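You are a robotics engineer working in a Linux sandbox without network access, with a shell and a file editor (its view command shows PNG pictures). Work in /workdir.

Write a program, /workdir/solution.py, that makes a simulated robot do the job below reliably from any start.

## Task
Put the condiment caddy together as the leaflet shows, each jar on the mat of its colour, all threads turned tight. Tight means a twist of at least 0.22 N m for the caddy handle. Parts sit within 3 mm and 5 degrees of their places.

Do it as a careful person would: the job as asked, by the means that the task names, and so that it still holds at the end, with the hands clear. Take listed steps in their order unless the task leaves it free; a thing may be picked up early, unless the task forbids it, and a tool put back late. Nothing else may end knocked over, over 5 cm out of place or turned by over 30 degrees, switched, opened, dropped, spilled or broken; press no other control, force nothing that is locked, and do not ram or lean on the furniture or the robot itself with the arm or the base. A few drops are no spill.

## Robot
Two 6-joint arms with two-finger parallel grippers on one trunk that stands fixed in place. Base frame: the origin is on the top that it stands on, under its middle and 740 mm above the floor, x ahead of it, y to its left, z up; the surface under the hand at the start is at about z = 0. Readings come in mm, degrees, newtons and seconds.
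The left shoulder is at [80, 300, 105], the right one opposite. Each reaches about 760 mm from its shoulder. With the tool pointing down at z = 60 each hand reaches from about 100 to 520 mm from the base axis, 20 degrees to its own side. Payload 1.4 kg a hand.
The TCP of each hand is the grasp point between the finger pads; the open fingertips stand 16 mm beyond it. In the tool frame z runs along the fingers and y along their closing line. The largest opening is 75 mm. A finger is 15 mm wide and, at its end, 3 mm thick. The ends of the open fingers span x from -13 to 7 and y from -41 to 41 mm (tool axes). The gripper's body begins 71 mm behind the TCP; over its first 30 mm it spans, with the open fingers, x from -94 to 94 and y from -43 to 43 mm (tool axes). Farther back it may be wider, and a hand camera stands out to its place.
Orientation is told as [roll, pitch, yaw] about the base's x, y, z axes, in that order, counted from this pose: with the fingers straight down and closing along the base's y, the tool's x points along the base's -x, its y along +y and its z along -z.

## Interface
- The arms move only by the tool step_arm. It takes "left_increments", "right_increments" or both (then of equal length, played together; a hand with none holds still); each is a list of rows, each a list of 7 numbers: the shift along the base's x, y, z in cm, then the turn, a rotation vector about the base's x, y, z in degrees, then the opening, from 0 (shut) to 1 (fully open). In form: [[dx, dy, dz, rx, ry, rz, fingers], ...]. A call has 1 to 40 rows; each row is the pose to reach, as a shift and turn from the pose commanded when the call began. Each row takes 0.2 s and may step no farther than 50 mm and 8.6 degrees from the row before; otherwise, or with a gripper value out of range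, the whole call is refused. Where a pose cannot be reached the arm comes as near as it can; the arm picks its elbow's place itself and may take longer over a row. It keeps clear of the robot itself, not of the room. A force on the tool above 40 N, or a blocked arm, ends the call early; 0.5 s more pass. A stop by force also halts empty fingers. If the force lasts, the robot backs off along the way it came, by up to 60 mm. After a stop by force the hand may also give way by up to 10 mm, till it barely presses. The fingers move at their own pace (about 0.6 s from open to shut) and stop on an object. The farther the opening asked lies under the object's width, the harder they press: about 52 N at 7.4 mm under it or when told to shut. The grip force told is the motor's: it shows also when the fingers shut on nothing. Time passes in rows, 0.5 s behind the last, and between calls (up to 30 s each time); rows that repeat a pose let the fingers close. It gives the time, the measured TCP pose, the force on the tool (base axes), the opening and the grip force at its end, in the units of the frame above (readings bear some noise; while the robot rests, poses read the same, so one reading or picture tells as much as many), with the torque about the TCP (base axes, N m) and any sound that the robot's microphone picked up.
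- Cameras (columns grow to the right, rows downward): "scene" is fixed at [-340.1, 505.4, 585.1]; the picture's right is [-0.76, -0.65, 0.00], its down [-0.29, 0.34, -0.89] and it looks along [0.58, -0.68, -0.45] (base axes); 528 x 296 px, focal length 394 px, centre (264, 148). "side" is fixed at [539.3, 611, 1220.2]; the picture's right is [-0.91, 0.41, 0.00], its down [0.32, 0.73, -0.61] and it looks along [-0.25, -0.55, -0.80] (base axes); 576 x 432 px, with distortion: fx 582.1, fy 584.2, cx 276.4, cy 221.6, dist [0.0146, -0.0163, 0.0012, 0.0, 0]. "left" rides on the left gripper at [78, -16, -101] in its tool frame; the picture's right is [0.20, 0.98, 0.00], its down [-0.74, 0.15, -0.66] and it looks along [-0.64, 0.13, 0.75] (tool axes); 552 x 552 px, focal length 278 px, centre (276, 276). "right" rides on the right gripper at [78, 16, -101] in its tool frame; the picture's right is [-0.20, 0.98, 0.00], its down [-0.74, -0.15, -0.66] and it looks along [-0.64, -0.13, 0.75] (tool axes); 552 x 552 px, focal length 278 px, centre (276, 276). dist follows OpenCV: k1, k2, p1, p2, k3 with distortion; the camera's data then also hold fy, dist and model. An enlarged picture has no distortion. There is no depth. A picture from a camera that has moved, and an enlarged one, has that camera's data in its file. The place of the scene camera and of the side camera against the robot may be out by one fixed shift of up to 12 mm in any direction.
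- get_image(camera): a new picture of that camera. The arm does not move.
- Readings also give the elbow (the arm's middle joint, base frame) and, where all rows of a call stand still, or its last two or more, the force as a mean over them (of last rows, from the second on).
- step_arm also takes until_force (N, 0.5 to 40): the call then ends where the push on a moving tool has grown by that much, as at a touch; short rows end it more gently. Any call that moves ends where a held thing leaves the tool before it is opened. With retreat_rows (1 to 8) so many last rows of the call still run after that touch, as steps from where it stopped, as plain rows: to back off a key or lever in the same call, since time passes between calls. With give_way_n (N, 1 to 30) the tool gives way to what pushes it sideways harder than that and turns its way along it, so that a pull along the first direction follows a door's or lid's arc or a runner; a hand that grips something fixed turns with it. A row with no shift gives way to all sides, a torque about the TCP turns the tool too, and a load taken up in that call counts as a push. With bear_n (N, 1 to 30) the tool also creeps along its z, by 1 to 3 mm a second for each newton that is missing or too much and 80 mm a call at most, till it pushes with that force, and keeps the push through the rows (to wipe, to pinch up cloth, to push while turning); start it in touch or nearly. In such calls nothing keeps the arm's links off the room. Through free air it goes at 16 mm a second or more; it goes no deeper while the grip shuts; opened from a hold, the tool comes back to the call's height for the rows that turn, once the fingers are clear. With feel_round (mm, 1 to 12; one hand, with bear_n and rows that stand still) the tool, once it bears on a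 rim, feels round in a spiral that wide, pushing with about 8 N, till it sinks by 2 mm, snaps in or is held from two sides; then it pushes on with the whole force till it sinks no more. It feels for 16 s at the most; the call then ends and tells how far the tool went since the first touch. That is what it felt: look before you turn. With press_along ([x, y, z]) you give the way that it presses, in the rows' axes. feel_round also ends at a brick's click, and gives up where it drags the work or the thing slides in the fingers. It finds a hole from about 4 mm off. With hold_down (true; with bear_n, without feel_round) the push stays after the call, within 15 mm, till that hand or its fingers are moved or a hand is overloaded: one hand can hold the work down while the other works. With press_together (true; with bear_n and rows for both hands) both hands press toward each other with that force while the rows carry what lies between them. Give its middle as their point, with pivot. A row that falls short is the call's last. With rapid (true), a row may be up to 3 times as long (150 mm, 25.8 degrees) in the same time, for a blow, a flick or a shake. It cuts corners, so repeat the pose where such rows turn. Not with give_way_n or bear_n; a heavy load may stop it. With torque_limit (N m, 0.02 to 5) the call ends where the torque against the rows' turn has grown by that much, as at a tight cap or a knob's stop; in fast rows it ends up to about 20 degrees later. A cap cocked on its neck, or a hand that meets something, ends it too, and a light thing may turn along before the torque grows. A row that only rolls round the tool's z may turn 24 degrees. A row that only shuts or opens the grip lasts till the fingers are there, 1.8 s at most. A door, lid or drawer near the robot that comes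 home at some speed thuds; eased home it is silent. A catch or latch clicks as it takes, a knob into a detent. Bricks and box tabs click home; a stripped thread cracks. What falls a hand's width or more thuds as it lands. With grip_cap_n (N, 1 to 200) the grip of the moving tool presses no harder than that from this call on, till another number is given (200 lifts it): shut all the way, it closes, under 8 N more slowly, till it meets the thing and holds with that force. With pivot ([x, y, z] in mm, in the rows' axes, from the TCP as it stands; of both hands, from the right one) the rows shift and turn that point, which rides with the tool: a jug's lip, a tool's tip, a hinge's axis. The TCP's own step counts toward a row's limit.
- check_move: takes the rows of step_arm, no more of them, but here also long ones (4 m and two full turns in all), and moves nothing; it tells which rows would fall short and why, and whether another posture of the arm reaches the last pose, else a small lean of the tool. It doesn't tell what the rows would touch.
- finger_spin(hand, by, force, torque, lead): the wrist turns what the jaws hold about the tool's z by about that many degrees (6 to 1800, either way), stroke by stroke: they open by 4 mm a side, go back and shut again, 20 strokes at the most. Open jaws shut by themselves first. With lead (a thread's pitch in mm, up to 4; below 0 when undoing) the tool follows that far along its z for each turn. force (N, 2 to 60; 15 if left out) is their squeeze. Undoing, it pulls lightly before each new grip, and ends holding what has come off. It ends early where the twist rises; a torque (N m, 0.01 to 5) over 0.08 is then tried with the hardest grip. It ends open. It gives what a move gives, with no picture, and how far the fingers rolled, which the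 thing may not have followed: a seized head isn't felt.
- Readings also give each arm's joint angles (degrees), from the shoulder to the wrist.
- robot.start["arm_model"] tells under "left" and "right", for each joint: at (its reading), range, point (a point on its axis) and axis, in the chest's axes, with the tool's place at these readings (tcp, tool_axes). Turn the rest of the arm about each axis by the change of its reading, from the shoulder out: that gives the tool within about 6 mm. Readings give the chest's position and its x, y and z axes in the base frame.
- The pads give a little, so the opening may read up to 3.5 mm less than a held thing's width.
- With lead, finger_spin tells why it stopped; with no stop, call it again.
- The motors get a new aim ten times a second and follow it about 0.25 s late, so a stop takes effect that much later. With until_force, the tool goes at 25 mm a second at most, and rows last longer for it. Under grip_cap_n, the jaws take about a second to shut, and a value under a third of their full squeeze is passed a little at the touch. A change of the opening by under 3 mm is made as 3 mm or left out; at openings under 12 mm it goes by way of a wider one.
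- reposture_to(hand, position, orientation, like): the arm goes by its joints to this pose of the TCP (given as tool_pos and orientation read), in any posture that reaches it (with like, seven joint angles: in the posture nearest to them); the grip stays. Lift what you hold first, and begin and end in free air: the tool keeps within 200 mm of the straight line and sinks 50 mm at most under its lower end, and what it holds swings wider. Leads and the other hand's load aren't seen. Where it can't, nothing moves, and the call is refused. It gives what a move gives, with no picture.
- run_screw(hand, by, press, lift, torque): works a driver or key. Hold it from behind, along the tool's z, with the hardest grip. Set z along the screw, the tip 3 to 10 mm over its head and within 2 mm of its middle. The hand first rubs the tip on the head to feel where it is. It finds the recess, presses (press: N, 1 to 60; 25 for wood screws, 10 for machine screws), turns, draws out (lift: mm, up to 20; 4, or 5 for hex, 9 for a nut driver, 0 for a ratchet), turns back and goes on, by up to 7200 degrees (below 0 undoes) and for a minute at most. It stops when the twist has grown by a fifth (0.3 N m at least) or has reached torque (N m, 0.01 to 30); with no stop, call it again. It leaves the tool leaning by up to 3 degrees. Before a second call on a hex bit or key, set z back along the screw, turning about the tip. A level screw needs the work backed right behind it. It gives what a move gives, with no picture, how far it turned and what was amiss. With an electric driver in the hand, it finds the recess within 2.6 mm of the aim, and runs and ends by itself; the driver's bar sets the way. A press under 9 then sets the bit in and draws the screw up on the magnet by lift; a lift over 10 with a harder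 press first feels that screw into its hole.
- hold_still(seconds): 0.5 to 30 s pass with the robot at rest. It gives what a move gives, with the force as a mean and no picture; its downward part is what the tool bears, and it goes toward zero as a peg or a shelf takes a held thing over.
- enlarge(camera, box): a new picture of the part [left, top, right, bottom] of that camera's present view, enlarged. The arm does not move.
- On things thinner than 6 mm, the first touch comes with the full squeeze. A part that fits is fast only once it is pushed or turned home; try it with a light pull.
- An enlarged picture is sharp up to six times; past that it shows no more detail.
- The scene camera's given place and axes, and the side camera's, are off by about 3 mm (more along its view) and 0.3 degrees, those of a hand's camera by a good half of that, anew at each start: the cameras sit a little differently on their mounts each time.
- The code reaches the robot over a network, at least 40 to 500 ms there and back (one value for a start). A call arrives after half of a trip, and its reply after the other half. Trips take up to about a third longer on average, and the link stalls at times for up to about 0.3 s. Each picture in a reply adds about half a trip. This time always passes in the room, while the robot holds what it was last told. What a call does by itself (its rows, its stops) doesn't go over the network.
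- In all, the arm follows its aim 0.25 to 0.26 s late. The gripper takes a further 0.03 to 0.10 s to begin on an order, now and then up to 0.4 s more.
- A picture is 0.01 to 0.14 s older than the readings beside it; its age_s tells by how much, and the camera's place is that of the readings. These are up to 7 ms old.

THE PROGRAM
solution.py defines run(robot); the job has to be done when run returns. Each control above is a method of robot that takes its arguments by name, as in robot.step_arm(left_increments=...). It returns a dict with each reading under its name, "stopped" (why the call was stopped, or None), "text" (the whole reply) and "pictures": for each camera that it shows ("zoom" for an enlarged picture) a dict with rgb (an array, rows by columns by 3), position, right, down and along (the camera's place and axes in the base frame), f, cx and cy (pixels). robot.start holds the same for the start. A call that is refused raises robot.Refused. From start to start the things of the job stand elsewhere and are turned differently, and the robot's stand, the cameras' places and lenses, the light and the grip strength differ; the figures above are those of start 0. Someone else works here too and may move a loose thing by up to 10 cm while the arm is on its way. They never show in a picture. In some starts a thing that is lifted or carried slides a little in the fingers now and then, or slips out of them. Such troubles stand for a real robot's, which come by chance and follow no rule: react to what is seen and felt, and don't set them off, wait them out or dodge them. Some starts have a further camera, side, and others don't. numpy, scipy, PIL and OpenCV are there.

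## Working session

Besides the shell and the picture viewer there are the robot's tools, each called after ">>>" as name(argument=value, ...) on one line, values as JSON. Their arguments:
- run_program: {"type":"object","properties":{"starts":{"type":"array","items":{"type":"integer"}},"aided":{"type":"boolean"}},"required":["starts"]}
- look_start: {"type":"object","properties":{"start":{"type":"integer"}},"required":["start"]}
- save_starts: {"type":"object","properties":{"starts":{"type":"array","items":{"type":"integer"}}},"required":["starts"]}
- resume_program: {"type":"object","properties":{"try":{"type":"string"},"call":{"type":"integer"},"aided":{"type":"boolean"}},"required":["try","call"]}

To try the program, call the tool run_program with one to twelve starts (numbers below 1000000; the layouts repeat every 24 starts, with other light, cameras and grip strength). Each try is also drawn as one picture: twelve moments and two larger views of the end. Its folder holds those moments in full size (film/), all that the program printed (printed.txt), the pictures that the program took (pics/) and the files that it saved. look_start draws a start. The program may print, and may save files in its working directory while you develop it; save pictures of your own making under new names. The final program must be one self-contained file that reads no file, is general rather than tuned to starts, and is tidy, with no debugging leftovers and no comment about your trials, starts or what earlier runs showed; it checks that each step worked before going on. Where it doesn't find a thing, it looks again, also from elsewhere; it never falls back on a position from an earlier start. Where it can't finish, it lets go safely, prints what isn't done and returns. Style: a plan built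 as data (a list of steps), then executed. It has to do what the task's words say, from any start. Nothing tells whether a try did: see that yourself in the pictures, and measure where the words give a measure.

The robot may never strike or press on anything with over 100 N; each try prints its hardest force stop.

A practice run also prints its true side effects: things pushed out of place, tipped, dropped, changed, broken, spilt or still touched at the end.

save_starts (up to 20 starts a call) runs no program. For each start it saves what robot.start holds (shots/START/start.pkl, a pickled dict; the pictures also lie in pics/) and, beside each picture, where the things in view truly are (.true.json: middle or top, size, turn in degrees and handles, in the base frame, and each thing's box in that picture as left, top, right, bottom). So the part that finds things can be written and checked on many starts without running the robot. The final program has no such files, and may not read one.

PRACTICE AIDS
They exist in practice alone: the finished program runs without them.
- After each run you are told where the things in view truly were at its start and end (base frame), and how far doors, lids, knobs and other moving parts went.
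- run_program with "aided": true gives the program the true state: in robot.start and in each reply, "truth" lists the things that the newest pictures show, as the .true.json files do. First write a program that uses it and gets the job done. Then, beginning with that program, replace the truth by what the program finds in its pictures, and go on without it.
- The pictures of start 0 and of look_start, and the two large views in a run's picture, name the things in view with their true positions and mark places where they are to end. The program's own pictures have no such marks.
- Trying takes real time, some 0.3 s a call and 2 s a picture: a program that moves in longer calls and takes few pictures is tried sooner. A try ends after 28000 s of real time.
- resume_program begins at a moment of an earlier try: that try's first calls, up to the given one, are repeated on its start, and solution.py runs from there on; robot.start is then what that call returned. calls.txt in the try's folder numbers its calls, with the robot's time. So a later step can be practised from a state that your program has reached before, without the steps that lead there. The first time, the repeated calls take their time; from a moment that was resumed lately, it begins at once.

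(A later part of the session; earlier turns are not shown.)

```bash
cd /workdir && cat src/f_planning.py
```

```text
# ---------------------------------------------------------------- keeping clear

FAR = 30.0
TIGHT = 1.0
ABOVE_PARTS = 85.0
LINK = 35.0


@functools.lru_cache(None)
def skin(solid):
    """Points spread over a piece's surface."""
    spacing = 5 if solid.radius < 30 else 10
    points = [solid.corners]
    for a, b, c in solid.corners[ConvexHull(solid.corners).simplices]:
        count = int(max(np.linalg.norm([b - a, c - a, c - b], axis=1)) / spacing * 1.5) + 1
        shares = np.array([(i, j) for i in range(count + 1) for j in range(count + 1 - i)]) / count
        points.append(a + shares @ [b - a, c - a])
    points = np.concatenate(points)
    return points[np.unique((points / spacing).round(), axis=0, return_index=True)[1]]


@functools.lru_cache(None)
def skin_of(solids):
    return np.concatenate([skin(solid) for solid in solids if not solid.flat])


def links(arm, q):
    """The shoulder, the elbow and the two wrist joints."""
    angles = np.radians([90, q[1], q[1] + q[2] - ELBOW_ZERO, q[1] + q[2] + q[3]])
    steps = np.c_[np.sin(angles), 0 * angles, np.cos(angles)] * [[SHOULDER_OUT], [UPPER_ARM], [FOREARM], [WRIST]]
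    return carried(shift(arm_root(arm.side)) @ turn(Z, q[0]), np.cumsum(steps, axis=0))


def distance_to_line(points, start, end):
    share = np.clip((points - start) @ (end - start) / np.sum(np.square(end - start)), 0, 1)
    return np.linalg.norm(points - start - np.outer(share, end - start), axis=1).min()


class Obstacles:

    def __init__(self, things, pieces=()):
        pieces = [*pieces, *(piece for thing in things for piece in thing.pieces() if not piece[1].flat)]
        self.pieces = [(inverse(pose), solid) for pose, solid in pieces]
        self.middles = np.array([carried(pose, solid.middle) for pose, solid in pieces])
        self.radii = np.array([solid.radius for _, solid in pieces])

    def distance(self, points, limit=FAR):
        """How near the points come to any of them; the limit at most."""
        middle = (points.min(0) + points.max(0)) / 2
        reach = np.linalg.norm(points - middle, axis=1).max()
        for k in np.flatnonzero(np.linalg.norm(self.middles - middle, axis=1) < self.radii + reach + limit):
            into, solid = self.pieces[k]
            local = carried(into, points)
            near = np.all(np.abs(local - solid.middle) < solid.half + max(limit, 0), axis=1)
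            if near.any():
                limit = min(limit, solid.distance(local[near]).min())
        return limit


class Space:
    """The room that an arm has among the things and the other arm, if that is given."""

    def __init__(self, arm, other, things):
        pieces = []
        if other:
            joints = links(other, other.q)
            pieces += [(np.eye(4), capsule(a, b, 45)) for a, b in zip(joints, joints[1:])]
            pieces += [(other.tool, solid) for solid in hand_solids(FULL_OPENING, other.side)]
        self.arm = arm
        self.for_hand = Obstacles(things + BODY, pieces)
        self.for_links = Obstacles([thing for thing in things + BODY if thing is not FEET[arm.side]], pieces)

    def clearance(self, q, opening, load=None, hold=None):
        """The narrowest gap that the arm leaves in a posture, and the height of its lowest point."""
        tool = self.arm.tool_at(q)
        solids = hand_solids(round(opening), self.arm.side)
        fingers, body = carried(tool, skin_of(solids[:-3])), carried(tool, skin_of(solids[-3:]))
        joints = links(self.arm, q)
        bones = np.concatenate([np.linspace(a, b, 8)[2:] for a, b in zip(joints, joints[1:])])
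        gap = min(self.for_hand.distance(fingers), self.for_hand.distance(body, FAR + 3) - 3,
                  self.for_links.distance(bones, FAR + LINK) - LINK, distance_to_line(body, *joints[:2]) - LINK)
        lowest = min(fingers[:, 2].min(), body[:, 2].min() - 3)
        if load:
            points = carried(tool @ hold, skin_of(tuple(load.solids)))
            gap, lowest = min(gap, self.for_hand.distance(points)), min(lowest, points[:, 2].min())
        return gap, lowest


# ---------------------------------------------------------------- ways through the air

def polar(arm, T):
    """A tool pose as its bearing and distance from the arm's foot, its height, its yaw from that bearing, tilt and roll."""
    offset = T[:3, 3] - arm_root(arm.side)
    yaw, roll = heading(T[:3, 1]) - 90, math.degrees(math.asin(T[2, 1]))
    ahead, _, up = T[:3, 2] @ (turn(Z, yaw) @ turn(X, roll))[:3, :3]
    return np.array([heading(offset), math.hypot(*offset[:2]), T[2, 3], wrapped(yaw - heading(offset)),
                     heading((-up, ahead)), roll])


def from_polar(arm, bearing, distance, height, yaw, tilt, roll=0.0):
    x, y, _ = arm_root(arm.side) + distance * turn(Z, bearing)[:3, 0]
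    return standing(x, y, height, bearing + yaw) @ turn(X, roll) @ turn(Y, -tilt) @ FINGERS_DOWN


def ways(arm, goal, drawn_in, most_lean):
    """Lists of postures that lead to a goal posture: up, across (drawn in to a distance, if given) and down again."""
    @functools.lru_cache(None)
    def posture(*place):
        return arm.solve_leaning(from_polar(arm, *place), most_lean)

    def lifted(place, height):
        while height > place[2] and posture(*place[:2], height, *place[3:]) is None:
            height -= 10
        return *place[:2], max(height, place[2]), *place[3:]

    ends = [tuple(polar(arm, T)) for T in (arm.tool, arm.tool_at(goal))]
    tried = set()
    for height in (0, 130, 170, 210, 250, 290):
        vias = [lifted((end[0], drawn_in, 0, 0, end[4], 0), max(height, 130)) for end in ends] if drawn_in else []
        corners = (ends[0], lifted(ends[0], height), *vias, lifted(ends[1], height), ends[1])
        if corners not in tried:
            tried.add(corners)
            places = [place for a, b in zip(corners, corners[1:])
                      for place in np.linspace(a, b, math.ceil(np.abs(np.subtract(b, a) / [5, 25, 20, 10, 10, 10]).max()) + 1)[1:]]
            postures = [posture(*place) for place in places[:-1]]
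            if all(q is not None for q in postures):
                yield postures + [goal]


def route(space, goal):
    """The way to a posture that is shortest for the room that it leaves."""
    arm = space.arm
    load = arm.load and arm.load.kind
    gap_at = functools.partial(space.clearance, opening=max(arm.opening, arm.width), load=load, hold=arm.hold)
    at_ends = min(gap_at(arm.q)[0], gap_at(goal)[0])
    best, best_cost, best_gap = None, math.inf, -math.inf
    for drawn_in in (None, 330, 240, 170, 120):
        if best_gap > min(15.0, at_ends - 1):
            break
        for postures in ways(arm, goal, drawn_in, 10 if load in JARS.values() else 30):
            cost, narrowest = 0.0, FAR
            for before, q in zip([arm.q] + postures, postures):
                gap, lowest = gap_at(q)
                move = step_between(forward(arm.side, before), forward(arm.side, q))
                exposed = np.linalg.norm(move[:2]) + np.linalg.norm(move[3:]) * 2
                risk = 150 / max(gap, 1) - 150 / FAR + 0.06 * max(ABOVE_PARTS - lowest, 0)
                cost += abs(move[2]) * (0.6 + 0.1 * risk) + exposed * (1 + risk)
                narrowest = min(narrowest, gap)
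                if gap < min(4.0, at_ends - 0.5) or lowest < TIGHT or np.abs(q - before).max() > 45 or cost > best_cost:
                    break
            else:
                best, best_cost, best_gap = postures, cost, narrowest
    if best is None:
        raise Trouble(f"the {arm.name} arm finds no clear way")
    return best


# ---------------------------------------------------------------- choosing a grasp

SPARE_OPENING = 13.0
TAKE_RISE = 28.0
CRAMPED = 12.0


@dataclass
class Seat:
    """A place for a thing, given on a support (None: on the table).  Going in, it passes rims at these heights."""
    support: Thing
    local: np.ndarray
    rims: tuple = (0,)
    spin: int = ROUND
    cranked: bool = False

    @property
    def pose(self):
        return self.support.pose @ self.local if self.support else self.local

    def bears(self, thing):
        x, y, z = (inverse(self.pose) @ thing.pose)[:3, 3]
        return self.support is not None and math.hypot(x, y) < 4 and -7 < z < 3 and lean(thing.pose) < 6

    def turned(self):
        return [replace(self, local=self.local @ T) for T in turned(360, self.spin)]


@dataclass
class Carry:
    """An arm's way to bring a thing, which lies at `take`, to a seat.  `hold` is its pose in the tool's frame."""
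    cost: float
    arm: Arm = None
    thing: Thing = None
    hold: np.ndarray = None
    width: float = None
    take: np.ndarray = None
    seat: Seat = None


def gripping(height, yaw, tilt):
    """How the tool grips an upright thing at the origin, with its fingertips down at a height."""
    tool = tool_pose(height * Z, yaw, tilt) @ shift(0, 0, -8)
    return raised(tool, height - carried(tool, [(7, 0, 16), (-5, 0, 16)])[:, 2].min())


def grasps(thing, tilts, waists):
    """The ways to hold a thing, each with the width that is gripped and the poses that the thing can be said to have."""
    kind, pose = thing.kind, thing.pose
    if thing.upright():
        for tilt, yaw in itertools.product(tilts, kind.faces):
            yield inverse(gripping(kind.grip, yaw, tilt)), kind.width, [pose @ T for T in turned(360, kind.spin)]
        return
    floor = thing.underside() + 1.5 if thing.underside() > 10 else 0.0
    ends = [pose] + [pose @ shift(0, 0, 44) @ turn(X, 180)] * (kind is PILLAR)
    for pose, (height, width), roll in itertools.product(ends, waists, (0,) if kind is SPOON else (0, 12, -12, 22, -22)):
        point = carried(pose, height * Z)
        dip = ((width + SPARE_OPENING) / 2 + 3) * math.sin(math.radians(abs(roll)))
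        depth = min(point[2] - floor - 2 - dip, 13)
        for tilt, yaw in itertools.product(range(-35, 56, 5), (0, 180)) if depth > 2.5 else []:
            tool = shift(point) @ gripping(-depth, heading(pose[:3, 2]) + yaw, tilt)
            tool = shift(point) @ turn(pose[:3, 2], roll) @ shift(-point) @ tool
            yield inverse(tool) @ pose, width, [pose]


def awkwardness(space, tool, rise):
    """The cost of coming down on a tool pose from `rise` higher, obstacles aside, and the postures that it takes."""
    arm = space.arm
    postures = []
    for solve, height in ((arm.solve, 0), (arm.solve, rise), (arm.solve_leaning, rise + 30)):
        postures.append(solve(raised(tool, height)))
        if postures[-1] is None:
            return math.inf, []
    yaw, tilt, roll = np.abs(polar(arm, tool)[3:])
    margin = min(map(slack, postures[:2]))
    failed = sum(np.linalg.norm(step_between(tool, each)) < 25 for each in arm.failures)
    stretch = max(60 - postures[0][2], 0) / 8
    return yaw / 60 + (tilt / 25) ** 2 + roll / 12 + stretch + max(5 - margin, 0) + 3 * failed, postures


def best_stance(space, tools, opening, rise, bound=math.inf):
    """The cost and the number of the easiest of some tool poses; the cost is infinite if none stays under a bound."""
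    best = (math.inf, 0)
    for (cost, postures), number in sorted(zip((awkwardness(space, tool, rise) for tool in tools), itertools.count()),
                                           key=lambda entry: entry[0][0]):
        if cost >= bound:
            break
        gaps, heights = zip(*(space.clearance(q, opening) for q in postures))
        if min(gaps + heights) >= TIGHT and cost + 20 / min(gaps) - 20 / FAR < bound:
            bound = cost + 20 / min(gaps) - 20 / FAR
            best = (bound, number)
    return best


def free_arc(space, tool, centre, opening):
    """From which angle to which the tool can swing round an upright axis."""
    def free(angle):
        q = space.arm.solve(swung(tool, centre, angle), 3)
        return q is not None and space.clearance(q, opening)[0] > 3

    return [[0, *itertools.takewhile(free, range(step, 25 * step, step))][-1] for step in (-5, 5)]


def best_seating(space, hold, width, seat, bound=math.inf):
    """The cost of putting a held thing on a seat, and that seat turned the easiest way."""
    seats, opening = seat.turned(), width + SPARE_OPENING
    tools = [each.pose @ inverse(hold) for each in seats]
    cost, number = best_stance(space, tools, opening, seat.rims[0] + 8, bound)
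    if seat.cranked and cost < bound:
        low, high = free_arc(space, tools[number], seat.pose[:3, 3], opening)
        cost += CRAMPED * (high - low < 90 and not low <= wrapped(-number * seat.spin) <= high)
    return cost, seats[number]


def best_carry(space, thing, seat, tilts, bound=math.inf):
    """An arm's easiest way to bring a thing to a seat; its cost is infinite if none stays under a bound."""
    best = Carry(math.inf)
    waists = thing.kind.waists if lean(seat.pose) > 45 else thing.kind.waists[:1]
    for hold, width, poses in grasps(thing, tilts, waists):
        cost, number = best_stance(space, [pose @ inverse(hold) for pose in poses], width + SPARE_OPENING, TAKE_RISE, bound)
        if cost < bound and Obstacles([Thing(thing.kind, hold)]).distance(skin_of(hand_solids(width + 6, 0)), 1) > 0:
            more, turned_seat = best_seating(space, hold, width, seat, bound - cost)
            if cost + more < bound:
                bound = cost + more
                best = Carry(bound, space.arm, thing, hold, width, poses[number], turned_seat)
    return best
```

```bash
cd /workdir && cat src/g_bench.py
```

```text
# ---------------------------------------------------------------- knowing where everything is

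SURVEY = [(-65, 1), (-30, 1), (5, 1), (40, 1), (75, 1), (60, -1), (25, -1), (-10, -1), (-45, -1), (-75, -1)]
SURVEY_SHIFTS = (0, -12, 12)
ALL_ROUND = [(150, 0, 15), (135, 60, 10), (125, 105, 0), (170, 0, 40), (135, -60, 10), (125, -105, 0)]
CLOSE = [(150, 35, 15), (150, -35, 15)]
WIDE = [(200, 55, 20), (220, 0, 20), (200, -55, 20)]
STOCK = {LEAFLET: 1, PLATE: 1, RACK: 1, SPOON: 4, HANDLE: 1, LID: 4, **dict.fromkeys(JARS.values(), 1), PILLAR: 4}
POSSIBLE, HINTED, CERTAIN = 0.25, 0.8, 0.65
STEADY = np.array([0.1, 0.6, 0.1, 0.7, 0.08, 3])
SLID = np.array([0.1, 0.6, 3, 0.7, 0.08, 3])
SWUNG = np.array([0.8, 0.6, 3, 0.7, 3, 3])


def parked(arm):
    return np.array([70.0 * arm.side, 0, 75, 84, 0, 0])


class Bench:
    """The two arms and the things on the table.  `caddy` lists the base and the parts that are on it."""

    def __init__(self, robot):
        self.arms = [Arm(robot, name) for name in SIDES]
        self.things = []
        self.caddy = []
        self.survey_shifts = itertools.cycle(SURVEY_SHIFTS)

    def other(self, arm):
        return self.arms[1 - self.arms.index(arm)]

    def others(self, thing):
        return [each for each in self.things if each is not thing]

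    def loose(self):
        held = [arm.load for arm in self.arms]
        return [thing for thing in self.things if thing not in self.caddy + held and thing.kind is not LEAFLET]

    def missing(self, kind):
        return STOCK[kind] - sum(thing.kind is kind for thing in self.things)

    def go(self, arm, posture):
        if posture is None:
            raise Trouble(f"the {arm.name} arm cannot reach its goal")
        arm.sweep(route(Space(arm, self.other(arm), self.others(arm.load)), posture), 30 if arm.load else 45)

    def park(self, arm):
        if np.abs(arm.q - parked(arm)).max() > 3:
            self.go(arm, parked(arm))

    # ------------------------------------------------------------ taking pictures

    def survey(self):
        """Pictures of the whole table from high above it, each time from slightly different places."""
        views, shift_by = [], next(self.survey_shifts)
        for arm in self.arms:
            self.park(self.other(arm))
            arm.opening = 0
            postures = [np.array([swing + shift_by, 5, 75, 84, 25 * way, -100.0 * way]) * [arm.side, 1, 1, 1, arm.side, arm.side]
                        for swing, way in SURVEY]
            self.go(arm, postures[0])
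            views.append(arm.look())
            for posture in postures[1:]:
                arm.sweep([posture], 45)
                views.append(arm.look())
        return views

    def glances(self, place, stances, arm=None):
        """Pictures of a place from above it, or from as near as the hand comes, at some heights, yaws and tilts."""
        arm = arm or self.arms[int(place[1, 3] < 0)]
        self.park(self.other(arm))
        arm.opening = 0
        space = Space(arm, self.other(arm), self.things)
        bearing, distance = polar(arm, place)[:2]
        views = []
        for stance in stances:
            for nearer in (0, 40, -40, 80, -80, 120, 160, 200, 240, 280):
                posture = arm.solve_leaning(from_polar(arm, bearing, distance - nearer, *stance), 10)
                if posture is not None and space.clearance(posture, 0)[0] > 20:
                    self.go(arm, posture)
                    views.append(arm.look())
                    break
        return views

    # ------------------------------------------------------------ finding things

    def get_bearings(self):
        """Find the base, calibrate both arms on it and take stock."""
        for arm in self.arms:
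            arm.opening = 0
            arm.rise(120)
            arm.sweep([parked(arm)])
        views, records = [], []
        for _ in SURVEY_SHIFTS:
            views = self.survey()
            records += [base_record(view, found) for view in views for found in [base_in(view)] if found]
            if len(records) >= 2:
                break
        else:
            raise Trouble("the base is nowhere to be seen")
        base = Thing(BASE, calibrate(self.arms, records))
        self.things, self.caddy = [base], [base]
        self.take_stock(views, [LEAFLET, PLATE, RACK, SPOON])
        for arm in self.arms[::-1]:
            close = self.glances(base.pose, ALL_ROUND, arm)
            records += [base_record(view, found) for view in close for found in [base_in(view, base.pose)] if found]
            views += close
        base.pose = calibrate(self.arms, records)
        self.take_stock(views)
        if any(map(self.missing, STOCK)):
            self.take_stock(self.survey())

    def shown(self, views, thing):
        """How well the pictures show a thing near its pose, which they correct; None if it is out of their sight."""
        others = self.others(thing)
        chosen = best_views(views, thing, others, 3)
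        if not chosen:
            return None
        result = fit(chosen, thing, others, leeway(thing))
        quality = max(fit([view], Thing(thing.kind, result.pose), others, np.minimum(leeway(thing), 2), (3, 2)).quality
                      for view in chosen)
        if quality > thing.kind.faint:
            self.move(thing, result.pose)
        return quality

    def confirmed(self, thing):
        return (self.shown(self.glances(thing.pose, CLOSE), thing) or 0) > thing.kind.faint + 0.12

    def guesses(self, views, kind, hints):
        """Likely poses of a missing thing: on the table, in the rack and, if there are hints, there and on the caddy."""
        count, top = self.missing(kind) + 3, self.guide(self.caddy[0])
        found = [guess for level in kind.rests for guess in sightings(views, kind, level, self.things, count)]
        found += [(HINTED, rack.pose @ hole) for rack in self.things if rack.kind is RACK and kind is SPOON
                  for hole in RACK_HOLES]
        if any(hint.kind is kind for hint in hints):
            found += [(HINTED, hint.pose) for hint in hints]
            floor = top.pose[2, 3] + min(top.kind.rests)
            uncovered = [thing for thing in self.things if thing not in (top, self.caddy[0])]
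            found += [(likeness, pose) for level in kind.rests
                      for likeness, pose in sightings(views, kind, level, uncovered, count + 3, floor)
                      if np.abs((inverse(top.pose) @ pose)[:2, 3]).max() < 125]
        return found

    def take_stock(self, views, kinds=STOCK, hints=()):
        """Forget the things that have gone from their places, and look for those that are missing."""
        for view in views:
            view.camera = view.camera_with(view.arm.errors)
        for thing in self.loose():
            quality = self.shown(views, thing)
            if quality is not None and quality < POSSIBLE:
                self.things.remove(thing)
        for kind in filter(self.missing, kinds):
            for mark, thing in candidates(views, kind, self.things, self.guesses(views, kind, hints), bool(hints)):
                if self.missing(kind) and mark > POSSIBLE and not overlapping(thing, self.things):
                    self.things.append(thing)
                    if (hints or mark < CERTAIN) and kind is not LEAFLET and not self.confirmed(thing):
                        self.things.remove(thing)

    def find_caddy(self, views):
        """Make sure of the caddy's place, and follow it if it has been pushed away."""
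        top = self.guide(self.caddy[0])
        if (self.shown(views, top) or 0) > top.kind.faint + 0.12:
            return
        others = [thing for thing in self.things if thing not in self.caddy]
        guesses = sightings(views, top.kind, min(top.kind.rests), others, 3, top.pose[2, 3])
        before = top.pose
        for _, found in candidates(views, top.kind, others, guesses):
            turn_by = wrapped(heading(found.pose[:3, 0]) - heading(before[:3, 0]), top.kind.spin)
            self.move(top, standing(*found.pose[:3, 3], heading(before[:3, 0]) + turn_by))
            if self.confirmed(top):
                return
        self.move(top, before)

    def search(self, doubted, goal):
        """Find some things anew: round where they were and where they were to go, and then on the whole table."""
        hints, places = [*doubted, goal], []
        for hint in hints:
            if all(apart(hint.pose, place) > 120 for place in places):
                places.append(hint.pose)
        views = [view for place in places for view in self.glances(place, WIDE)]
        self.find_caddy(views)
        self.things = [thing for thing in self.things if thing not in doubted]
        self.take_stock(views, hints=hints)
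        if any(map(self.missing, STOCK)):
            self.take_stock(self.survey(), hints=hints)

    # ------------------------------------------------------------ keeping track of them

    def guide(self, support):
        """The part by which a support is best seen: the ring plate, once that covers the base."""
        return next((thing for thing in self.caddy if thing.kind is PLATE and support in self.caddy), support)

    def move(self, thing, pose):
        """Note a new pose of a thing.  The caddy moves as a whole, and the rack with its spoons."""
        group = self.caddy if thing in self.caddy else [thing]
        if thing.kind is RACK:
            group += [spoon for spoon in filter(in_hole, self.loose()) if apart(spoon.pose, thing.pose) < 105]
        change = pose @ inverse(thing.pose)
        for each in group:
            each.pose = change @ each.pose

    def refresh(self, view, thing, span=10):
        """Correct a thing's pose by a picture."""
        spans = dict.fromkeys(("roll", "pitch") if in_hole(thing) else ("x", "y"), range(-span, span + 1))
        result = refit(view, thing, self.others(thing), leeway(thing), shift(thing.pose[:3, 3]), [spans])
        if result.quality < thing.kind.faint:
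            raise Trouble(f"the {thing.kind.name} is not where it should be")
        self.move(thing, result.pose)

    def locate(self, view, thing, span=10):
        """Correct a loose thing's pose; first that of the rack, if it stands in it."""
        for rack in self.things:
            if rack.kind is RACK and in_hole(thing) and apart(thing.pose, rack.pose) < 105:
                self.refresh(view, rack)
        self.refresh(view, thing, span)

    def refresh_hold(self, view, jolted):
        """See whether the thing in the hand has slid, or swung if it is heavy or has been jolted."""
        arm = view.arm
        if arm.width < EMPTY:
            raise Trouble(f"the {arm.load.kind.name} has slipped out of the hand")
        tool = arm.tool
        frame = standing(*tool[:3, 3], heading(tool[:3, 1]) - 90)
        swings = np.arange(-15, 15.1, 1.5)
        spread, scans = SLID, [dict(z=range(-27, 8))]
        if jolted or arm.load.kind in (PLATE, HANDLE):
            spread, scans = SWUNG, [dict(z=range(-27, 8), pitch=swings)]
        if arm.load.kind is PLATE:
            scans.insert(0, dict(z=range(-12, 4, 3), pitch=swings[7:14], yaw=swings))
        others = self.others(arm.load)
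        steady = fit([view], arm.load, others, STEADY, (3, 2), frame)
        moved = refit(view, arm.load, others, spread, frame, scans)
        result = moved if moved.quality > steady.quality + 0.08 else steady
        if result.quality > POSSIBLE:
            arm.hold, arm.load.pose = inverse(tool) @ result.pose, result.pose
```

```bash
cd /workdir && cat src/h_job.py
```

```text
# ---------------------------------------------------------------- the work

ANY_TILT = (0, 10, 20, 30, 40, 50)
EASY, DETOUR = 7.0, 3.0
PRESS, TOO_DEEP = 3.0, 9.0
TRIES = 10
TIGHTENING, THREAD = 0.55, 4.5
WOBBLES = [(0, 0, 0), (-2.5, 0, 1.5), (2.5, 0, -1.5), (-5, 0, 0), (5, 0, 0), (0, 2.5, 0), (0, -2.5, 0)]


@dataclass
class Step:
    """Put a part on its seat on the base.  Going in, it passes rims at these heights above the seat."""
    text: str
    kind: Kind
    seat: np.ndarray
    rims: tuple
    tilts: tuple = ANY_TILT
    then: object = None


class Crank:
    """A hand's strokes round the upright axis of a seat.  Angles count from where the hand was at first."""

    def __init__(self, space, seat):
        self.arm = arm = space.arm
        self.origin, self.centre = arm.tool, seat.pose[:3, 3]
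        self.opening = arm.width + SPARE_OPENING + 5
        self.low, self.high = free_arc(space, self.origin, self.centre, self.opening)

    @property
    def angle(self):
        return wrapped(heading(self.arm.tool[:3, 1]) - heading(self.origin[:3, 1]))

    def tool_at(self, angle, height):
        return swung(raised(self.origin, height - self.origin[2, 3]), self.centre, angle)

    def swing(self, angle, height=None, **options):
        height = self.arm.tool[2, 3] if height is None else height
        poses = [self.tool_at(each, height) for each in np.linspace(self.angle, angle, 9)[1:]]
        return self.arm.sweep(self.arm.through(poses), **options)

    def regrip(self, angle, lower=0.0):
        """Let go, swing to an angle and take hold again."""
        arm, height = self.arm, self.origin[2, 3] - lower
        thing, arm.load = arm.load, None
        arm.grip(self.opening)
        self.swing(angle, height)
        arm.settle(self.tool_at(angle, height), 2.0)
        arm.grip(0)
        arm.load, arm.hold = thing, inverse(arm.tool) @ thing.pose


class Job(Bench):

    def __init__(self, robot):
        super().__init__(robot)
        self.carry = None

    # ------------------------------------------------------------ choosing

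    def easiest(self, things, seat, tilts, bound=math.inf, stand_in=None):
        """The easiest way to bring one of some things to a seat."""
        best = Carry(math.inf)
        for thing, arm in itertools.product(things, self.arms):
            space = Space(arm, None, self.others(stand_in or thing))
            carry = best_carry(space, thing, seat, tilts, min(bound, best.cost))
            best = carry if carry.cost < best.cost else best
        return best

    def clearings(self, thing, radius, near):
        """Free places on the table, the handiest first."""
        obstacles = Obstacles(self.others(thing) + BODY)
        rated, chosen = [], []
        for place in [tuple(near), *itertools.product(range(150, 421, 30), range(-360, 361, 30))]:
            room = obstacles.distance(np.array([(*place, 5.0), (*place, 60)]), radius + 90) - radius
            if room > 20:
                rated.append((math.dist(place, near) + 6000 / room, place))
        for _, place in sorted(rated):
            if len(chosen) < 8 and all(math.dist(place, each) > 80 for each in chosen):
                chosen.append(place)
        return chosen

    def spots(self, thing, near):
        """Free seats where a thing can stand for a while."""
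        if thing.kind is not SPOON:
            return [Seat(None, shift(x, y, 0)) for x, y in self.clearings(thing, 135 if thing.kind is PLATE else 25, near)]
        others = self.others(thing)
        seats = [Seat(rack, hole, (RACK_TOP - hole[2, 3],)) for rack in others if rack.kind is RACK for hole in RACK_HOLES]
        return [seat for seat in seats if all(apart(seat.pose, other.pose) > 15 for other in filter(in_hole, others))]

    def rearranging(self, thing):
        """A carry that lays a thing down where there is room to stand it up; a lid so that it tips back on its plug."""
        best = Carry(math.inf)
        slope = 55 if thing.kind is LID else 90
        level = Thing(thing.kind, turn(unit(np.cross(Z, thing.pose[:3, 2])), slope - lean(thing.pose)) @ thing.pose)
        centred = shift(*-level.middle()[:2], -level.underside()) @ level.pose
        for (x, y), yaw in itertools.product(self.clearings(thing, 60, (300, thing.pose[1, 3] / 2))[:3], range(0, 360, 45)):
            seat = Seat(None, standing(x, y, 0, yaw) @ centred, spin=thing.kind.spin)
            carry = self.easiest([thing], seat, ANY_TILT, best.cost)
            best = carry if carry.arm else best
        return best

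    def choose(self, step, seat):
        """The next carry for a step: to the seat itself, or to a spot from where that is easier."""
        things = [thing for thing in self.loose() if thing.kind is step.kind]
        if not things:
            raise Trouble(f"no {step.kind.name} is seen")
        things = [thing for thing in things if thing.underside() > 10 and apart(thing.pose, seat.support.pose) < 150] or things
        best = self.easiest([thing for thing in things if thing.upright() or step.tilts is ANY_TILT], seat, step.tilts)
        bound = best.cost - DETOUR
        for thing in things if best.cost > EASY else []:
            for spot in self.spots(thing, (thing.pose[:2, 3] + seat.pose[:2, 3]) / 2):
                carry = self.easiest([thing], spot, ANY_TILT, bound)
                if carry.arm:
                    onward = self.easiest([Thing(step.kind, carry.seat.pose)], seat, step.tilts, bound - carry.cost, thing)
                    if onward.arm:
                        best, bound = carry, carry.cost + onward.cost
        for thing in things:
            if not best.arm and not thing.upright():
                best = self.rearranging(thing)
        if not best.arm:
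            raise Trouble(f"no hand can bring a {step.kind.name} to its place")
        return best

    # ------------------------------------------------------------ handling

    def take(self, carry):
        arm, thing = carry.arm, carry.thing
        thing.pose = carry.take

        def grasp(height=0.0):
            return raised(thing.pose @ inverse(carry.hold), height)

        self.park(self.other(arm))
        arm.opening = carry.width + SPARE_OPENING
        self.go(arm, arm.solve_leaning(grasp(TAKE_RISE + 30)))
        self.locate(arm.look(), thing)
        arm.glide([grasp(TAKE_RISE + 15), grasp(TAKE_RISE)])
        if arm.lower(grasp()) > SHORT + 1:
            raise Trouble(f"the fingers do not get round the {thing.kind.name}")
        with contextlib.suppress(Trouble):
            self.locate(arm.look(), thing, 4)
        arm.settle(grasp(), 1.5)
        arm.grip(0)
        if abs(arm.width + 1 - carry.width) > 4:
            arm.grip(carry.width + SPARE_OPENING)
            raise Trouble(f"the grip on the {thing.kind.name} failed")
        arm.load, arm.hold = thing, inverse(arm.tool) @ thing.pose
        arm.hold[1, 3] -= carried(arm.hold, inverse(arm.hold)[2, 3] * Z)[1]

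    def lift(self, arm):
        width = arm.width
        arm.slide(raised(arm.tool, TAKE_RISE), 8)
        self.refresh_hold(arm.look(), not arm.load.upright())
        if arm.width < width - 5:
            raise Trouble(f"the {arm.load.kind.name} has slid out of its grip")

    def aim(self, arm, seat, jolted=False):
        view = arm.look()
        self.refresh_hold(view, jolted)
        if seat.support:
            self.refresh(view, self.guide(seat.support))

    def put(self, arm, seat):
        """Bring the thing in the hand down on a seat.  Where it lands on a rim, try again a little to the side."""
        thing, rim, wobble = arm.load, seat.rims[0], WOBBLES[0]

        def goal(height):
            tool = raised(seat.pose @ inverse(arm.hold), height)
            aside = turn(Z, heading(tool[:3, 1]) - 90)[:3, :2] @ wobble[:2]
            return stepped(tool, np.r_[aside, 0, 0, wobble[2]])

        self.go(arm, arm.solve_leaning(goal(rim + 24)))
        self.aim(arm, seat)
        for wobble in WOBBLES:
            arm.slide(goal(rim + 8), 6)
            arm.settle(goal(rim + 8), 2.5)
            self.aim(arm, seat, any(wobble) and thing.kind is not SPOON)
            arm.slide(goal(rim + 3), 6)
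            arm.settle(goal(rim + 3), 1.0)
            stages = [each - 6 for each in seat.rims if 12 < each <= rim] + [0]
            if all(-TOO_DEEP < arm.lower(goal(stage), PRESS) < SHORT for stage in stages) or not seat.support:
                return
            height = thing.pose[2, 3] - seat.pose[2, 3]
            rim = min((each for each in seat.rims if each > height - 8), default=seat.rims[0])
        raise Trouble(f"the {thing.kind.name} does not go in")

    def let_go(self, arm, thing, seat):
        arm.load = None
        thing.pose = seat.pose @ turn(Z, heading((inverse(seat.pose) @ thing.pose)[:, 0]))
        arm.grip(arm.width + 1 + SPARE_OPENING)
        arm.rise(60)

    def check(self, arm, thing, seat):
        """See that a thing has stayed where it was put."""
        view = arm.look()
        if seat.support and thing.kind is not PLATE:
            self.refresh(view, self.guide(seat.support))
        self.refresh(view, thing, 4)
        if seat.support and not seat.bears(thing):
            raise Trouble(f"the {thing.kind.name} is off its seat")

    def empty(self, arm):
        """Get clear of whatever the hand has met, and set down what it still holds: upright, or else as it hangs."""
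        thing = arm.load
        if thing and arm.width > EMPTY and arm.held_down():
            arm.load = None
            arm.grip(arm.width + 1 + SPARE_OPENING)
        arm.rise(40)
        if arm.load and arm.width < EMPTY:
            self.things.remove(thing)
            arm.load = None
        if not arm.load:
            return
        space, here = Space(arm, None, self.others(thing)), thing.pose[:2, 3]
        seats = self.spots(thing, here) + [Seat(None, shift(*(place - here), -thing.underside()) @ thing.pose)
                                           for place in self.clearings(thing, 60, here)]
        for seat in seats:
            cost, seat = best_seating(space, arm.hold, arm.width + 1, seat)
            if cost < math.inf:
                self.put(arm, seat)
                return self.let_go(arm, thing, seat)
        raise Trouble(f"there is no room to set the {thing.kind.name} down")

    # ------------------------------------------------------------ turning a part on its seat

    def twist(self, arm, seat):
        """Turn a spoon until it faces the same way as the base; its bowl can be gripped anew every quarter turn."""
        spoon, crank = arm.load, Crank(Space(arm, self.other(arm), self.others(arm.load)), seat)

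        def amiss():
            return wrapped(heading(seat.support.pose[:3, 0]) - heading(spoon.pose[:3, 0]))

        for _ in range(5):
            if crank.low <= crank.angle + amiss() <= crank.high or crank.high - crank.low < 90:
                break
            way = math.copysign(1, amiss())
            crank.swing(crank.high if way > 0 else crank.low)
            crank.regrip(crank.angle - 90 * way)
        for _ in range(2):
            if abs(amiss()) > 1.5:
                crank.swing(np.clip(crank.angle + amiss(), crank.low, crank.high))

    def screw(self, arm, seat):
        """Start the handle's thread, try it with a pull, and turn it until two strokes in a row end at the torque."""
        crank = Crank(Space(arm, self.other(arm), self.others(arm.load)), seat)
        if crank.high - crank.low < 40:
            raise Trouble("the hand has no room to turn the handle")
        for _ in range(3):
            arm.slide(crank.tool_at(crank.angle, crank.origin[2, 3] - 5), 3)
            crank.swing(crank.low)
            if arm.held_down():
                break
            crank.swing(crank.high)
        else:
            raise Trouble("the handle's thread does not catch")
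        stops = 0
        for _ in range(7 * 360 // (crank.high - crank.low)):
            crank.regrip(crank.high, 3)
            if arm.width < HANDLE.width - 6:
                raise Trouble("the grip on the handle failed")
            stops = stops + 1 if crank.swing(crank.low, torque_limit=TIGHTENING) else 0
            if stops == 2:
                seat.local = raised(seat.local, -THREAD)
                return
        raise Trouble("the handle does not get tight")

    # ------------------------------------------------------------ one step of the plan

    def attempt(self, step, seat):
        """Carry a part to its seat or nearer to it.  Returns whether the step is done."""
        self.carry = None
        self.carry = carry = self.choose(step, seat)
        arm, thing, reached = carry.arm, carry.thing, carry.seat
        home = reached.support is seat.support
        self.take(carry)
        if not reached.bears(thing):
            self.lift(arm)
            self.put(arm, reached)
        if home and step.then:
            step.then(self, arm, reached)
        self.let_go(arm, thing, reached)
        self.check(arm, thing, reached)
        if home:
            self.caddy.append(thing)
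        return home

    def recover(self, step, seat):
        """After a failed attempt: mark the poses that were tried, empty the hand and find out how things stand."""
        carry, doubted = self.carry, [thing for thing in self.loose() if thing.kind is step.kind]
        if carry:
            carry.arm.failures += [pose @ inverse(carry.hold) for pose in (carry.take, carry.seat.pose)]
            self.empty(carry.arm)
            doubted = [carry.thing]
        self.search(doubted, Thing(step.kind, seat.pose))

    def do(self, step):
        seat = Seat(self.caddy[0], step.seat, step.rims, ROUND if step.then else step.kind.spin, bool(step.then))
        for arm in self.arms:
            arm.failures = []
        troubled = False
        for _ in range(TRIES):
            try:
                if troubled:
                    self.recover(step, seat)
                troubled = False
                if self.attempt(step, seat):
                    return
            except Trouble as trouble:
                print(f"{step.text}: {trouble}; looking again")
                troubled = True
        raise Trouble(f"{step.text} has been tried too often")

    def withdraw(self):
        """Set down whatever is still held, and bring both hands clear."""
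        for arm in self.arms:
            for _ in range(3):
                with contextlib.suppress(Trouble):
                    if arm.load:
                        self.empty(arm)
                    self.park(arm)


PLAN = [
    *[Step(f"pillar {n}", PILLAR, shift(x, y, BASE_TOP - 9), (9,)) for n, (x, y) in enumerate(SIDE_SOCKETS, 1)],
    Step("ring plate", PLATE, shift(0, 0, PLATE_SEAT), (ROD_TOP - PLATE_SEAT, 9)),
    *[Step(f"{name} jar", JARS[name], shift(x, y, BASE_TOP), (33,)) for name, ((x, y), _) in MATS.items()],
    *[Step(f"lid on the {name} jar", LID, shift(x, y, BASE_TOP + 63.5), (6.5,)) for name, ((x, y), _) in MATS.items()],
    *[Step(f"spoon {n}", SPOON, shift(x, y, BASE_TOP - 10), (43, 10), then=Job.twist)
      for n, (x, y) in enumerate(CORNER_SOCKETS, 1)],
    Step("handle", HANDLE, shift(0, 0, ROD_TOP - 8.5), (8.5,), (30,), Job.screw),
]


def run(robot):
    job, left = Job(robot), list(PLAN)
    try:
        job.get_bearings()
        while left:
            job.do(left[0])
            left.pop(0)
        print("The caddy is put together.")
    except Trouble as trouble:
        print(f"Giving up: {trouble}.  Not done: " + ", ".join(step.text for step in left))
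    job.withdraw()
```

```bash
cd /workdir && cat dev/rec.py dev/full.py dev/stress.py dev/t2.py; cat lib/lg.sh; cat lib/dv.py
```

```text
# ---- dev only
import pickle, time, traceback, os, sys
np.set_printoptions(precision=1, suppress=True, linewidth=170)
EV=[]; REC=[None]; JOB=[None]
def ev(*a, show=False):
    s=f'[{REC[0].n}] '+' '.join(str(x) for x in a); EV.append(s)
    if show: print(s)
KINDS={k.name:k for k in [BASE,PLATE,RACK,HANDLE,LID,PILLAR,SPOON,LEAFLET,*JARS.values()]}
SEENT=[]
def watch(truth):
    held=[a.load.pose[:2,3] for a in (JOB[0].arms if JOB[0] else []) if a.load]
    for t in truth or []:
        c=np.array(t['centre'],float)
        if not any(n==t['name'] and np.linalg.norm(c-p)<8 for n,p in SEENT):
            if sum(n==t['name'] for n,p in SEENT)>=(4 if t['name'] in('brass pillar','jar lid','condiment spoon') else 1) and not any(np.linalg.norm(c[:2]-h)<45 for h in held): ev('TRUTHMOVE',t['name'],c,t.get('tilt'))
            SEENT.append((t['name'],c))
_ji=Job.__init__
def _j(s,r):
    _ji(s,r); JOB[0]=s
Job.__init__=_j
class Rec:
    def __init__(s, robot, n=0):
        s.r=robot; s.start=robot.start; s.Refused=robot.Refused; s.log={n:('start',{},robot.start)}; s.n=n; s.fits=[]; REC[0]=s; s.truth=robot.start.get('truth'); s.snaps={}; s.t=0; s.spent=0
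    def __getattr__(s,name):
        def f(**k):
            s.n+=1; t=time.time()
            r=getattr(s.r,name)(**k); s.spent+=time.time()-t
            c=dict(r); c['pictures']={n:{**p,'rgb':cv2.imencode('.jpg',p['rgb'][:,:,::-1],[1,97,cv2.IMWRITE_JPEG_SAMPLING_FACTOR,cv2.IMWRITE_JPEG_SAMPLING_FACTOR_444])[1]} for n,p in r.get('pictures',{}).items()}
            watch(r.get('truth')); s.truth=r.get('truth') or s.truth; s.t=r.get('t',s.t)
            s.log[s.n]=(name,k,c); s.last=r
            if r.get('stopped') or 'sound' in r['text'] or 'reach' in r['text']: ev('NOTE',r.get('stopped'),[l for l in r['text'].split('\n') if not l.startswith(('left','right','chest','t:'))],show=bool(r.get('stopped')) and len(k)==1)
            return r
        return f
    def dump(s):
        pickle.dump(s.log,open('rec.pkl','wb')); pickle.dump(s.fits,open('fits.pkl','wb')); pickle.dump(s.snaps,open('snaps.pkl','wb')); open('log.txt','w').write('\n'.join(EV)+'\n')
def snap(job,label):
    ix=lambda t: job.things.index(t) if t in job.things else None
    REC[0].snaps[REC[0].n]=pickle.dumps(dict(label=label,things=[(t.kind.name,t.pose) for t in job.things],caddy=[ix(t) for t in job.caddy],
        arms=[{**{k:v for k,v in a.__dict__.items() if k not in('robot','load')},'load':ix(a.load)} for a in job.arms]))
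    ev('SNAP',label,'t=%.0f'%REC[0].t)
def restore(robot,run,n):
    d=pickle.loads(pickle.load(open(f'/workdir/runs/{run}/snaps.pkl','rb'))[n]); start=robot.start
    robot=Rec(robot,n); robot.start=pickle.load(open('/workdir/shots/0/start.pkl','rb')); job=Job(robot); JOB[0]=job
    job.things=[Thing(KINDS[k],p) for k,p in d['things']]; job.caddy=[job.things[i] for i in d['caddy']]
    for a,s in zip(job.arms,d['arms']):
        a.__dict__.update(s); a.errors=np.insert(a.errors,12,[0,0]) if len(a.errors)==18 else a.errors; a.load=None if s['load'] is None else job.things[s['load']]
        if 'left_tool_pos' in start: a.read(start)
    return robot,job,d['label']
TN={'ring plate':'ring plate','pillar':'brass pillar','lid':'jar lid','spoon':'condiment spoon','base':'caddy base','red jar':'chilli flake jar','white jar':'sugar jar','brown jar':'fish sauce jar'}
def vs_truth(kind,pose):
    tr=[t for t in REC[0].truth or [] if t['name']==TN.get(kind.name)]
    if not tr: return ''
    c=carried(pose,np.concatenate([s.corners for s in kind.solids])); c=(c.min(0)+c.max(0))/2
    o=min(tr,key=lambda o:np.linalg.norm(c-o['centre'])); d=c-o['centre']
    return f"err {d} tilt {o['tilt']}"+(f" yaw {wrapped(heading(pose[:3,0])-o['yaw'],kind.spin):.0f}" if kind.spin!=ROUND else '') if np.linalg.norm(d)<40 else 'err ?'
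_vi=View.__init__
def _view(s,arm,p):
    _vi(s,arm,p); s.n=REC[0].n; s.width=arm.width
View.__init__=_view
_refit=refit; QUIET=[True]
def refit(v,thing,others,spread,fr,spans):
    r=_refit(v,thing,others,spread,fr,spans); held=thing is v.arm.load
    REC[0].fits.append(dict(n=v.n,arm=v.arm.name,camera=v.camera,kind=thing.kind.name,prior=thing.pose,pose=r.pose,q=r.quality,held=held,tool=v.arm.tool_at(v.q),others=[(o.kind.name,o.pose) for o in others]))
    ev(f'  fit#{len(REC[0].fits)-1}',thing.kind.name,'held' if held else '','q%.2f'%r.quality,'moved',as_six(inverse(fr)@r.pose@inverse(thing.pose)@fr),'at',r.pose[:3,3],vs_truth(thing.kind,r.pose))
    return r
_rh=Bench.refresh_hold
def _r(s,v,j):
    a=v.arm; h=a.hold; p=a.load.pose; _rh(s,v,j); EV[-1]+=' | '+('taken' if np.allclose(a.load.pose,REC[0].fits[-1]['pose']) else f'STEADY {step_between(p,a.load.pose)} '+vs_truth(a.load.kind,a.load.pose))
Bench.refresh_hold=_r
_play=Arm.play
def _p(s,joints,openings=None,**o):
    r=_play(s,joints,openings,**o)
    if not QUIET[0] or r:
        ev('   ',s.name[0],len(joints),'rows',o or '','at',s.tool[:3,3],'miss',step_between(s.tool_at(joints[-1]),s.tool),'F',s.force,'T',s.torque*100,'w%.1f'%s.width,r or '')
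    return r
Arm.play=_p
_choose=Job.choose
def _c(s,step,seat):
    c=_choose(s,step,seat); a=c.arm
    ev('CARRY',step.text,a.name[0],'%.1f'%c.cost,c.take[:2,3].round(),polar(a,c.take@inverse(c.hold))[[1,3,4,5]].round(),polar(a,c.seat.pose@inverse(c.hold))[[1,3,4,5]].round(),'' if c.seat.support is s.caddy[0] else f'spot {c.seat.pose[:2,3].round()}')
    return c
Job.choose=_c
_conf=Bench.confirmed
def _cf(s,t):
    r=_conf(s,t); ev('confirm',t.kind.name,t.pose[:3,3],r); return r
Bench.confirmed=_cf
_ts=Bench.take_stock
def _t(s,views,*a,**k):
    _ts(s,views,*a,**k); ev('stock',len(views),'views; missing',[k.name for k in STOCK if s.missing(k)])
    if not a:
        for t in (s.loose() if k else s.things): ev('   ',t.kind.name,t.pose[:3,3],round(heading(t.pose[:3,0])),round(lean(t.pose)),vs_truth(t.kind,t.pose))
Bench.take_stock=_t
_ti=Trouble.__init__
def _tr(s,*a):
    _ti(s,*a); ev('TROUBLE',*a)
Trouble.__init__=_tr
_do=Job.do
def _d(s,step):
    QUIET[0]=False; snap(s,step.text); return _do(s,step)
Job.do=_d
_ci=Crank.__init__
def _cr(s,*a):
    _ci(s,*a); ev('CRANK',s.low,s.high)
Crank.__init__=_cr
_put=Job.put
def _pt(s,arm,seat):
    _put(s,arm,seat); snap(s,'put')
Job.put=_pt
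def guarded(robot,f):
    t=time.time(); c=time.process_time()
    try: f()
    except Exception: ev(traceback.format_exc()[-(60 if "SystemError" in traceback.format_exc() else 500):],show=True)
    ev('END real %.0f calls %.0f cpu %.0f sim %.0f'%(time.time()-t,robot.spent,time.process_time()-c,robot.t),show=True); robot.dump()
_run=run
def run(robot):
    robot=Rec(robot)
    guarded(robot,lambda:_run(robot))
import random
RNG=[None]; DROP={'armed':False}
_play2=Arm.play
def _p2(s,joints,openings=None,**o):
    if s.load and DROP['armed'] and not o and openings is None:
        if DROP['rows']<len(joints):
            k=DROP['rows']; DROP['armed']=False; j=list(joints[:k+2]); w=min(s.width+8,75); t=s.load
            _play2(s,j,[0]*max(k-1,0)+[w]*(len(j)-max(k-1,0))); s.grip(w); s.grip(0)
            ev('DROPPED',t.kind.name,'from',t.pose[:3,3],'rel base',(inverse(JOB[0].caddy[0].pose)@t.pose)[:2,3].round(),'w%.0f'%s.width)
            b=inverse(JOB[0].caddy[0].pose); known=[carried(x.pose,np.concatenate([q.corners for q in x.kind.solids])) for x in JOB[0].others(t)]; known=[(c.min(0)+c.max(0))/2 for c in known]
            for x in REC[0].truth or []:
                if min(np.linalg.norm(c-x['centre']) for c in known)>9: ev('LANDED',x['name'],x['centre'],'rel',carried(b,x['centre']).round(),'tilt',x['tilt'])
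            snap(JOB[0],'dropped'); raise Trouble('dropped')
        DROP['rows']-=len(joints)
    return _play2(s,joints,openings,**o)
Arm.play=_p2
def stress(job,steps,chance):
    global TRIES; TRIES=6; failed=[]
    for step in steps:
        if step.kind is LID and step.text[11:] in failed: continue
        DROP.update(armed=RNG[0].random()<chance(step),rows=RNG[0].randrange(6,34))
        try: job.do(step)
        except Trouble as e:
            ev('FAILED',step.text,show=True); failed.append(step.text); DROP['armed']=False; job.withdraw()
            if step.kind in (PILLAR,PLATE) or len(failed)>1: break
    DROP['armed']=False; job.withdraw()
def run(robot):
    robot=Rec(robot); job=Job(robot); RNG[0]=random.Random(int(robot.start['left_tool_pos'][0]*10)+SEED)
    import builtins
    def f():
        job.get_bearings(); stress(job,PLAN,CHANCE)
    globals()['print']=lambda *a: builtins.print(*a) if a[0].startswith('[') and 'NOTE' not in a[0] else None
    guarded(robot,f)
SEED=0
CHANCE=lambda step: 0.25 if step.kind is PILLAR else 0.6
def run(robot):
    robot,job,label=restore(robot,'014_start0',320)
    def f():
        for step in PLAN[-5:]: job.do(step)
        for a in job.arms: job.park(a)
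    guarded(robot,f)
lg () 
{ 
    awk -F'[][]' -v a=$2 -v b=$3 '$2>=a && $2<=b' runs/$1/log.txt | cut -c1-${4:-185}
}
import sys,pickle,json,time; sys.path.insert(0,'/workdir/lib')
import glob
from replay import *
import types
S=types.ModuleType('S'); sys.modules['S']=S
exec(compile(''.join(open(f).read() for f in sorted(glob.glob('/workdir/src/*.py'))),'/tmp/all.py','exec'),S.__dict__)
open('/tmp/all.py','w').write(''.join(open(f).read() for f in sorted(glob.glob('/workdir/src/*.py'))))
globals().update({k:v for k,v in S.__dict__.items() if not k.startswith('__')})
np.set_printoptions(precision=1,suppress=True,linewidth=170)
def pad(e): return np.insert(e,12,[0,0]) if len(e)==18 else e
class Fake:
    def __init__(s,start): s.start=start
def views_of(run):
    L=load(run); r=Fake(L[0][2]); arms={n:Arm(r,n) for n in SIDES}; V=[]
    for n,k,rep in L[1:]:
        if 'left_tool_pos' in rep:
            for a in arms.values(): a.read(rep)
        for c,p in rep['pictures'].items():
            if c in arms: V.append(View(arms[c],p))
    return arms,V,L
def draw(view,items,scale=1,box=None,others=(),mask=False):
    im=np.clip(view.rgb,0,255).astype(np.uint8)
    if mask: im=(im*(0.75+0.25*view.clear[...,None])).astype(np.uint8); im[...,2]=np.where(view.clear<1,np.minimum(im[...,2].astype(int)+40,255),im[...,2])
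    x0,y0,x1,y1=box or (0,0,552,552)
    im=cv2.resize(np.pad(im,((300,300),(300,300),(0,0)))[y0+300:y1+300,x0+300:x1+300],None,fx=scale,fy=scale,interpolation=cv2.INTER_CUBIC)
    for t in items:
        o=view.outline(t,[x for x in list(items)+list(others) if x is not t])
        for p in (view.pixels(carried(t.pose,o.points))-(x0,y0))*scale: cv2.circle(im,(int(p[0]),int(p[1])),1 if scale>2 else 0,(255,0,255) if scale>1 else (0,0,255),-1)
    return im
def crop(view,t,size=200,others=(),margin=1.25):
    px=np.concatenate([view.pixels(carried(t.pose,s.corners)) for s in t.kind.solids]); c=(px.min(0)+px.max(0))/2; h=int(min((px.max(0)-px.min(0)).max()/2*margin+4,290))
    x,y=np.clip(c,0,552).astype(int)
    return cv2.resize(draw(view,[t],size/(2*h),(x-h,y-h,x+h,y+h),others),(size,size))
def truth_of(st):
    out=[]
    for c in ('side','scene','left','right'):
        try: th=json.load(open(f'/workdir/shots/{st}/pics/000_{c}.true.json'))['things']
        except Exception: continue
        for t in th:
            if not any(t['centre']==o['centre'] for o in out): out.append(t)
    return out
def near_truth(tr,t):
    c=carried(t.pose,np.concatenate([s.corners for s in t.kind.solids])); c=(c.min(0)+c.max(0))/2
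    o=min(tr,key=lambda o:np.hypot(*(c[:2]-o['centre'][:2]))); d=c[:2]-o['centre'][:2]
    return f"{o['name'][:14]} {d}" if np.hypot(*d)<25 else f'? {c[:2]}'
def calibrated(run):
    arms,V,L=views_of(run); arms=list(arms.values())
    import os
    f=f'/tmp/cal_{run}.pkl'
    if not os.path.exists(f):
        recs=[base_record(v,r) for v in V for r in [base_in(v)] if r]
        B=calibrate(arms,recs); pickle.dump((B,[a.errors for a in arms]),open(f,'wb'))
    B,E=pickle.load(open(f,'rb'))
    for a,e in zip(arms,E): a.errors=e
    for v in V: v.camera=v.camera_with(v.arm.errors)
    return arms,V,Thing(BASE,B)
KINDS={k.name:k for k in [BASE,PLATE,RACK,HANDLE,LID,PILLAR,SPOON,LEAFLET,*JARS.values()]}
_cache={}
def fit_view(run,i):
    if run not in _cache: _cache[run]=(pickle.load(open(f'/workdir/runs/{run}/rec.pkl','rb')),pickle.load(open(f'/workdir/runs/{run}/fits.pkl','rb')))
    L,F=_cache[run]; f=F[i]; n=f['n']; p=dict(L[n][2]['pictures'][f['arm']]); p['rgb']=cv2.imdecode(p['rgb'],1)[:,:,::-1]
    while 'left_tool_pos' not in L[n][2]: n-=1
    a=Arm(Fake(L[n][2]),f['arm']); v=View(a,p); v.camera=f['camera']; v.tool=f['tool']
    return v,Thing(KINDS[f['kind']],f['pose']),[Thing(KINDS[k],p) for k,p in f['others']],f
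def show_fits(run,ids,size=330,cols=5,margin=1.3):
    ims=[]
    for i in ids:
        v,t,o,f=fit_view(run,i); im=crop(v,t,size,o,margin); cv2.putText(im,f"{i} q{f['q']:.2f}",(3,14),0,.5,(0,255,255)); ims.append(im)
    save(grid(ims,cols))

def views_new(run,upto=10**9):
    L=pickle.load(open(f'/workdir/runs/{run}/rec.pkl','rb')); r=Fake(L[min(L)][2]); arms={n:Arm(r,n) for n in SIDES}; V=[]
    sn=pickle.load(open(f'/workdir/runs/{run}/snaps.pkl','rb'))
    if sn:
        for a,s in zip(arms.values(),pickle.loads(sn[min(sn)])['arms']): a.errors=pad(s['errors'])
    for n in sorted(L)[1:]:
        if n>upto: break
        rep=L[n][2]
        if 'left_tool_pos' in rep:
            for a in arms.values(): a.read(rep)
        for c,p in rep['pictures'].items():
            if c in arms: v=View(arms[c],{**p,'rgb':cv2.imdecode(p['rgb'],1)[:,:,::-1]}); v.n=n; v.tool=arms[c].tool; V.append(v)
    return arms,V,L
def snap_things(run,n=None):
    sn=pickle.load(open(f'/workdir/runs/{run}/snaps.pkl','rb')); d=pickle.loads(sn[n or min(sn)])
    return [Thing(KINDS[k],p) for k,p in d['things']]
def rectified(view,pose,ur=(-20,20),vr=(0,130),s=6,facing=True,step=5):
    """the plane through a thing's axis"""
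    up=pose[:3,2]; u=pose[:3,0]
    if facing: u=unit(np.cross(pose[:3,3]-view.camera[:3,3],up))
    us,vs=np.meshgrid(np.arange(ur[0],ur[1],1/s),np.arange(vr[1],vr[0],-1/s))
    im=np.clip(cv2.remap(view.rgb,(view.pixels(pose[:3,3]+us[...,None]*u+vs[...,None]*up)-0.5).astype(np.float32),None,cv2.INTER_CUBIC),0,255).astype(np.uint8); g=im.copy()
    for a in range(int(np.ceil(ur[0]/step))*step,ur[1],step):
        x=int(round((a-ur[0])*s)); cv2.line(g,(x,0),(x,9999),(0,0,255),1)
    for a in range(int(np.ceil(vr[0]/step))*step,vr[1],step):
        y=int(round((vr[1]-a)*s)); cv2.line(g,(0,y),(9999,y),(0,0,255),1)
        if a%(2*step)==0: cv2.putText(im,str(a),(0,y-2),0,0.4,(255,0,0),1)
    return cv2.addWeighted(im,0.8,g,0.2,0)
def pics(run,ns):
    L=pickle.load(open(f'/workdir/runs/{run}/rec.pkl','rb'))
    return [cv2.imdecode(p['rgb'],1)[:,:,::-1] for n in ns for p in L[n][2]['pictures'].values()]
```

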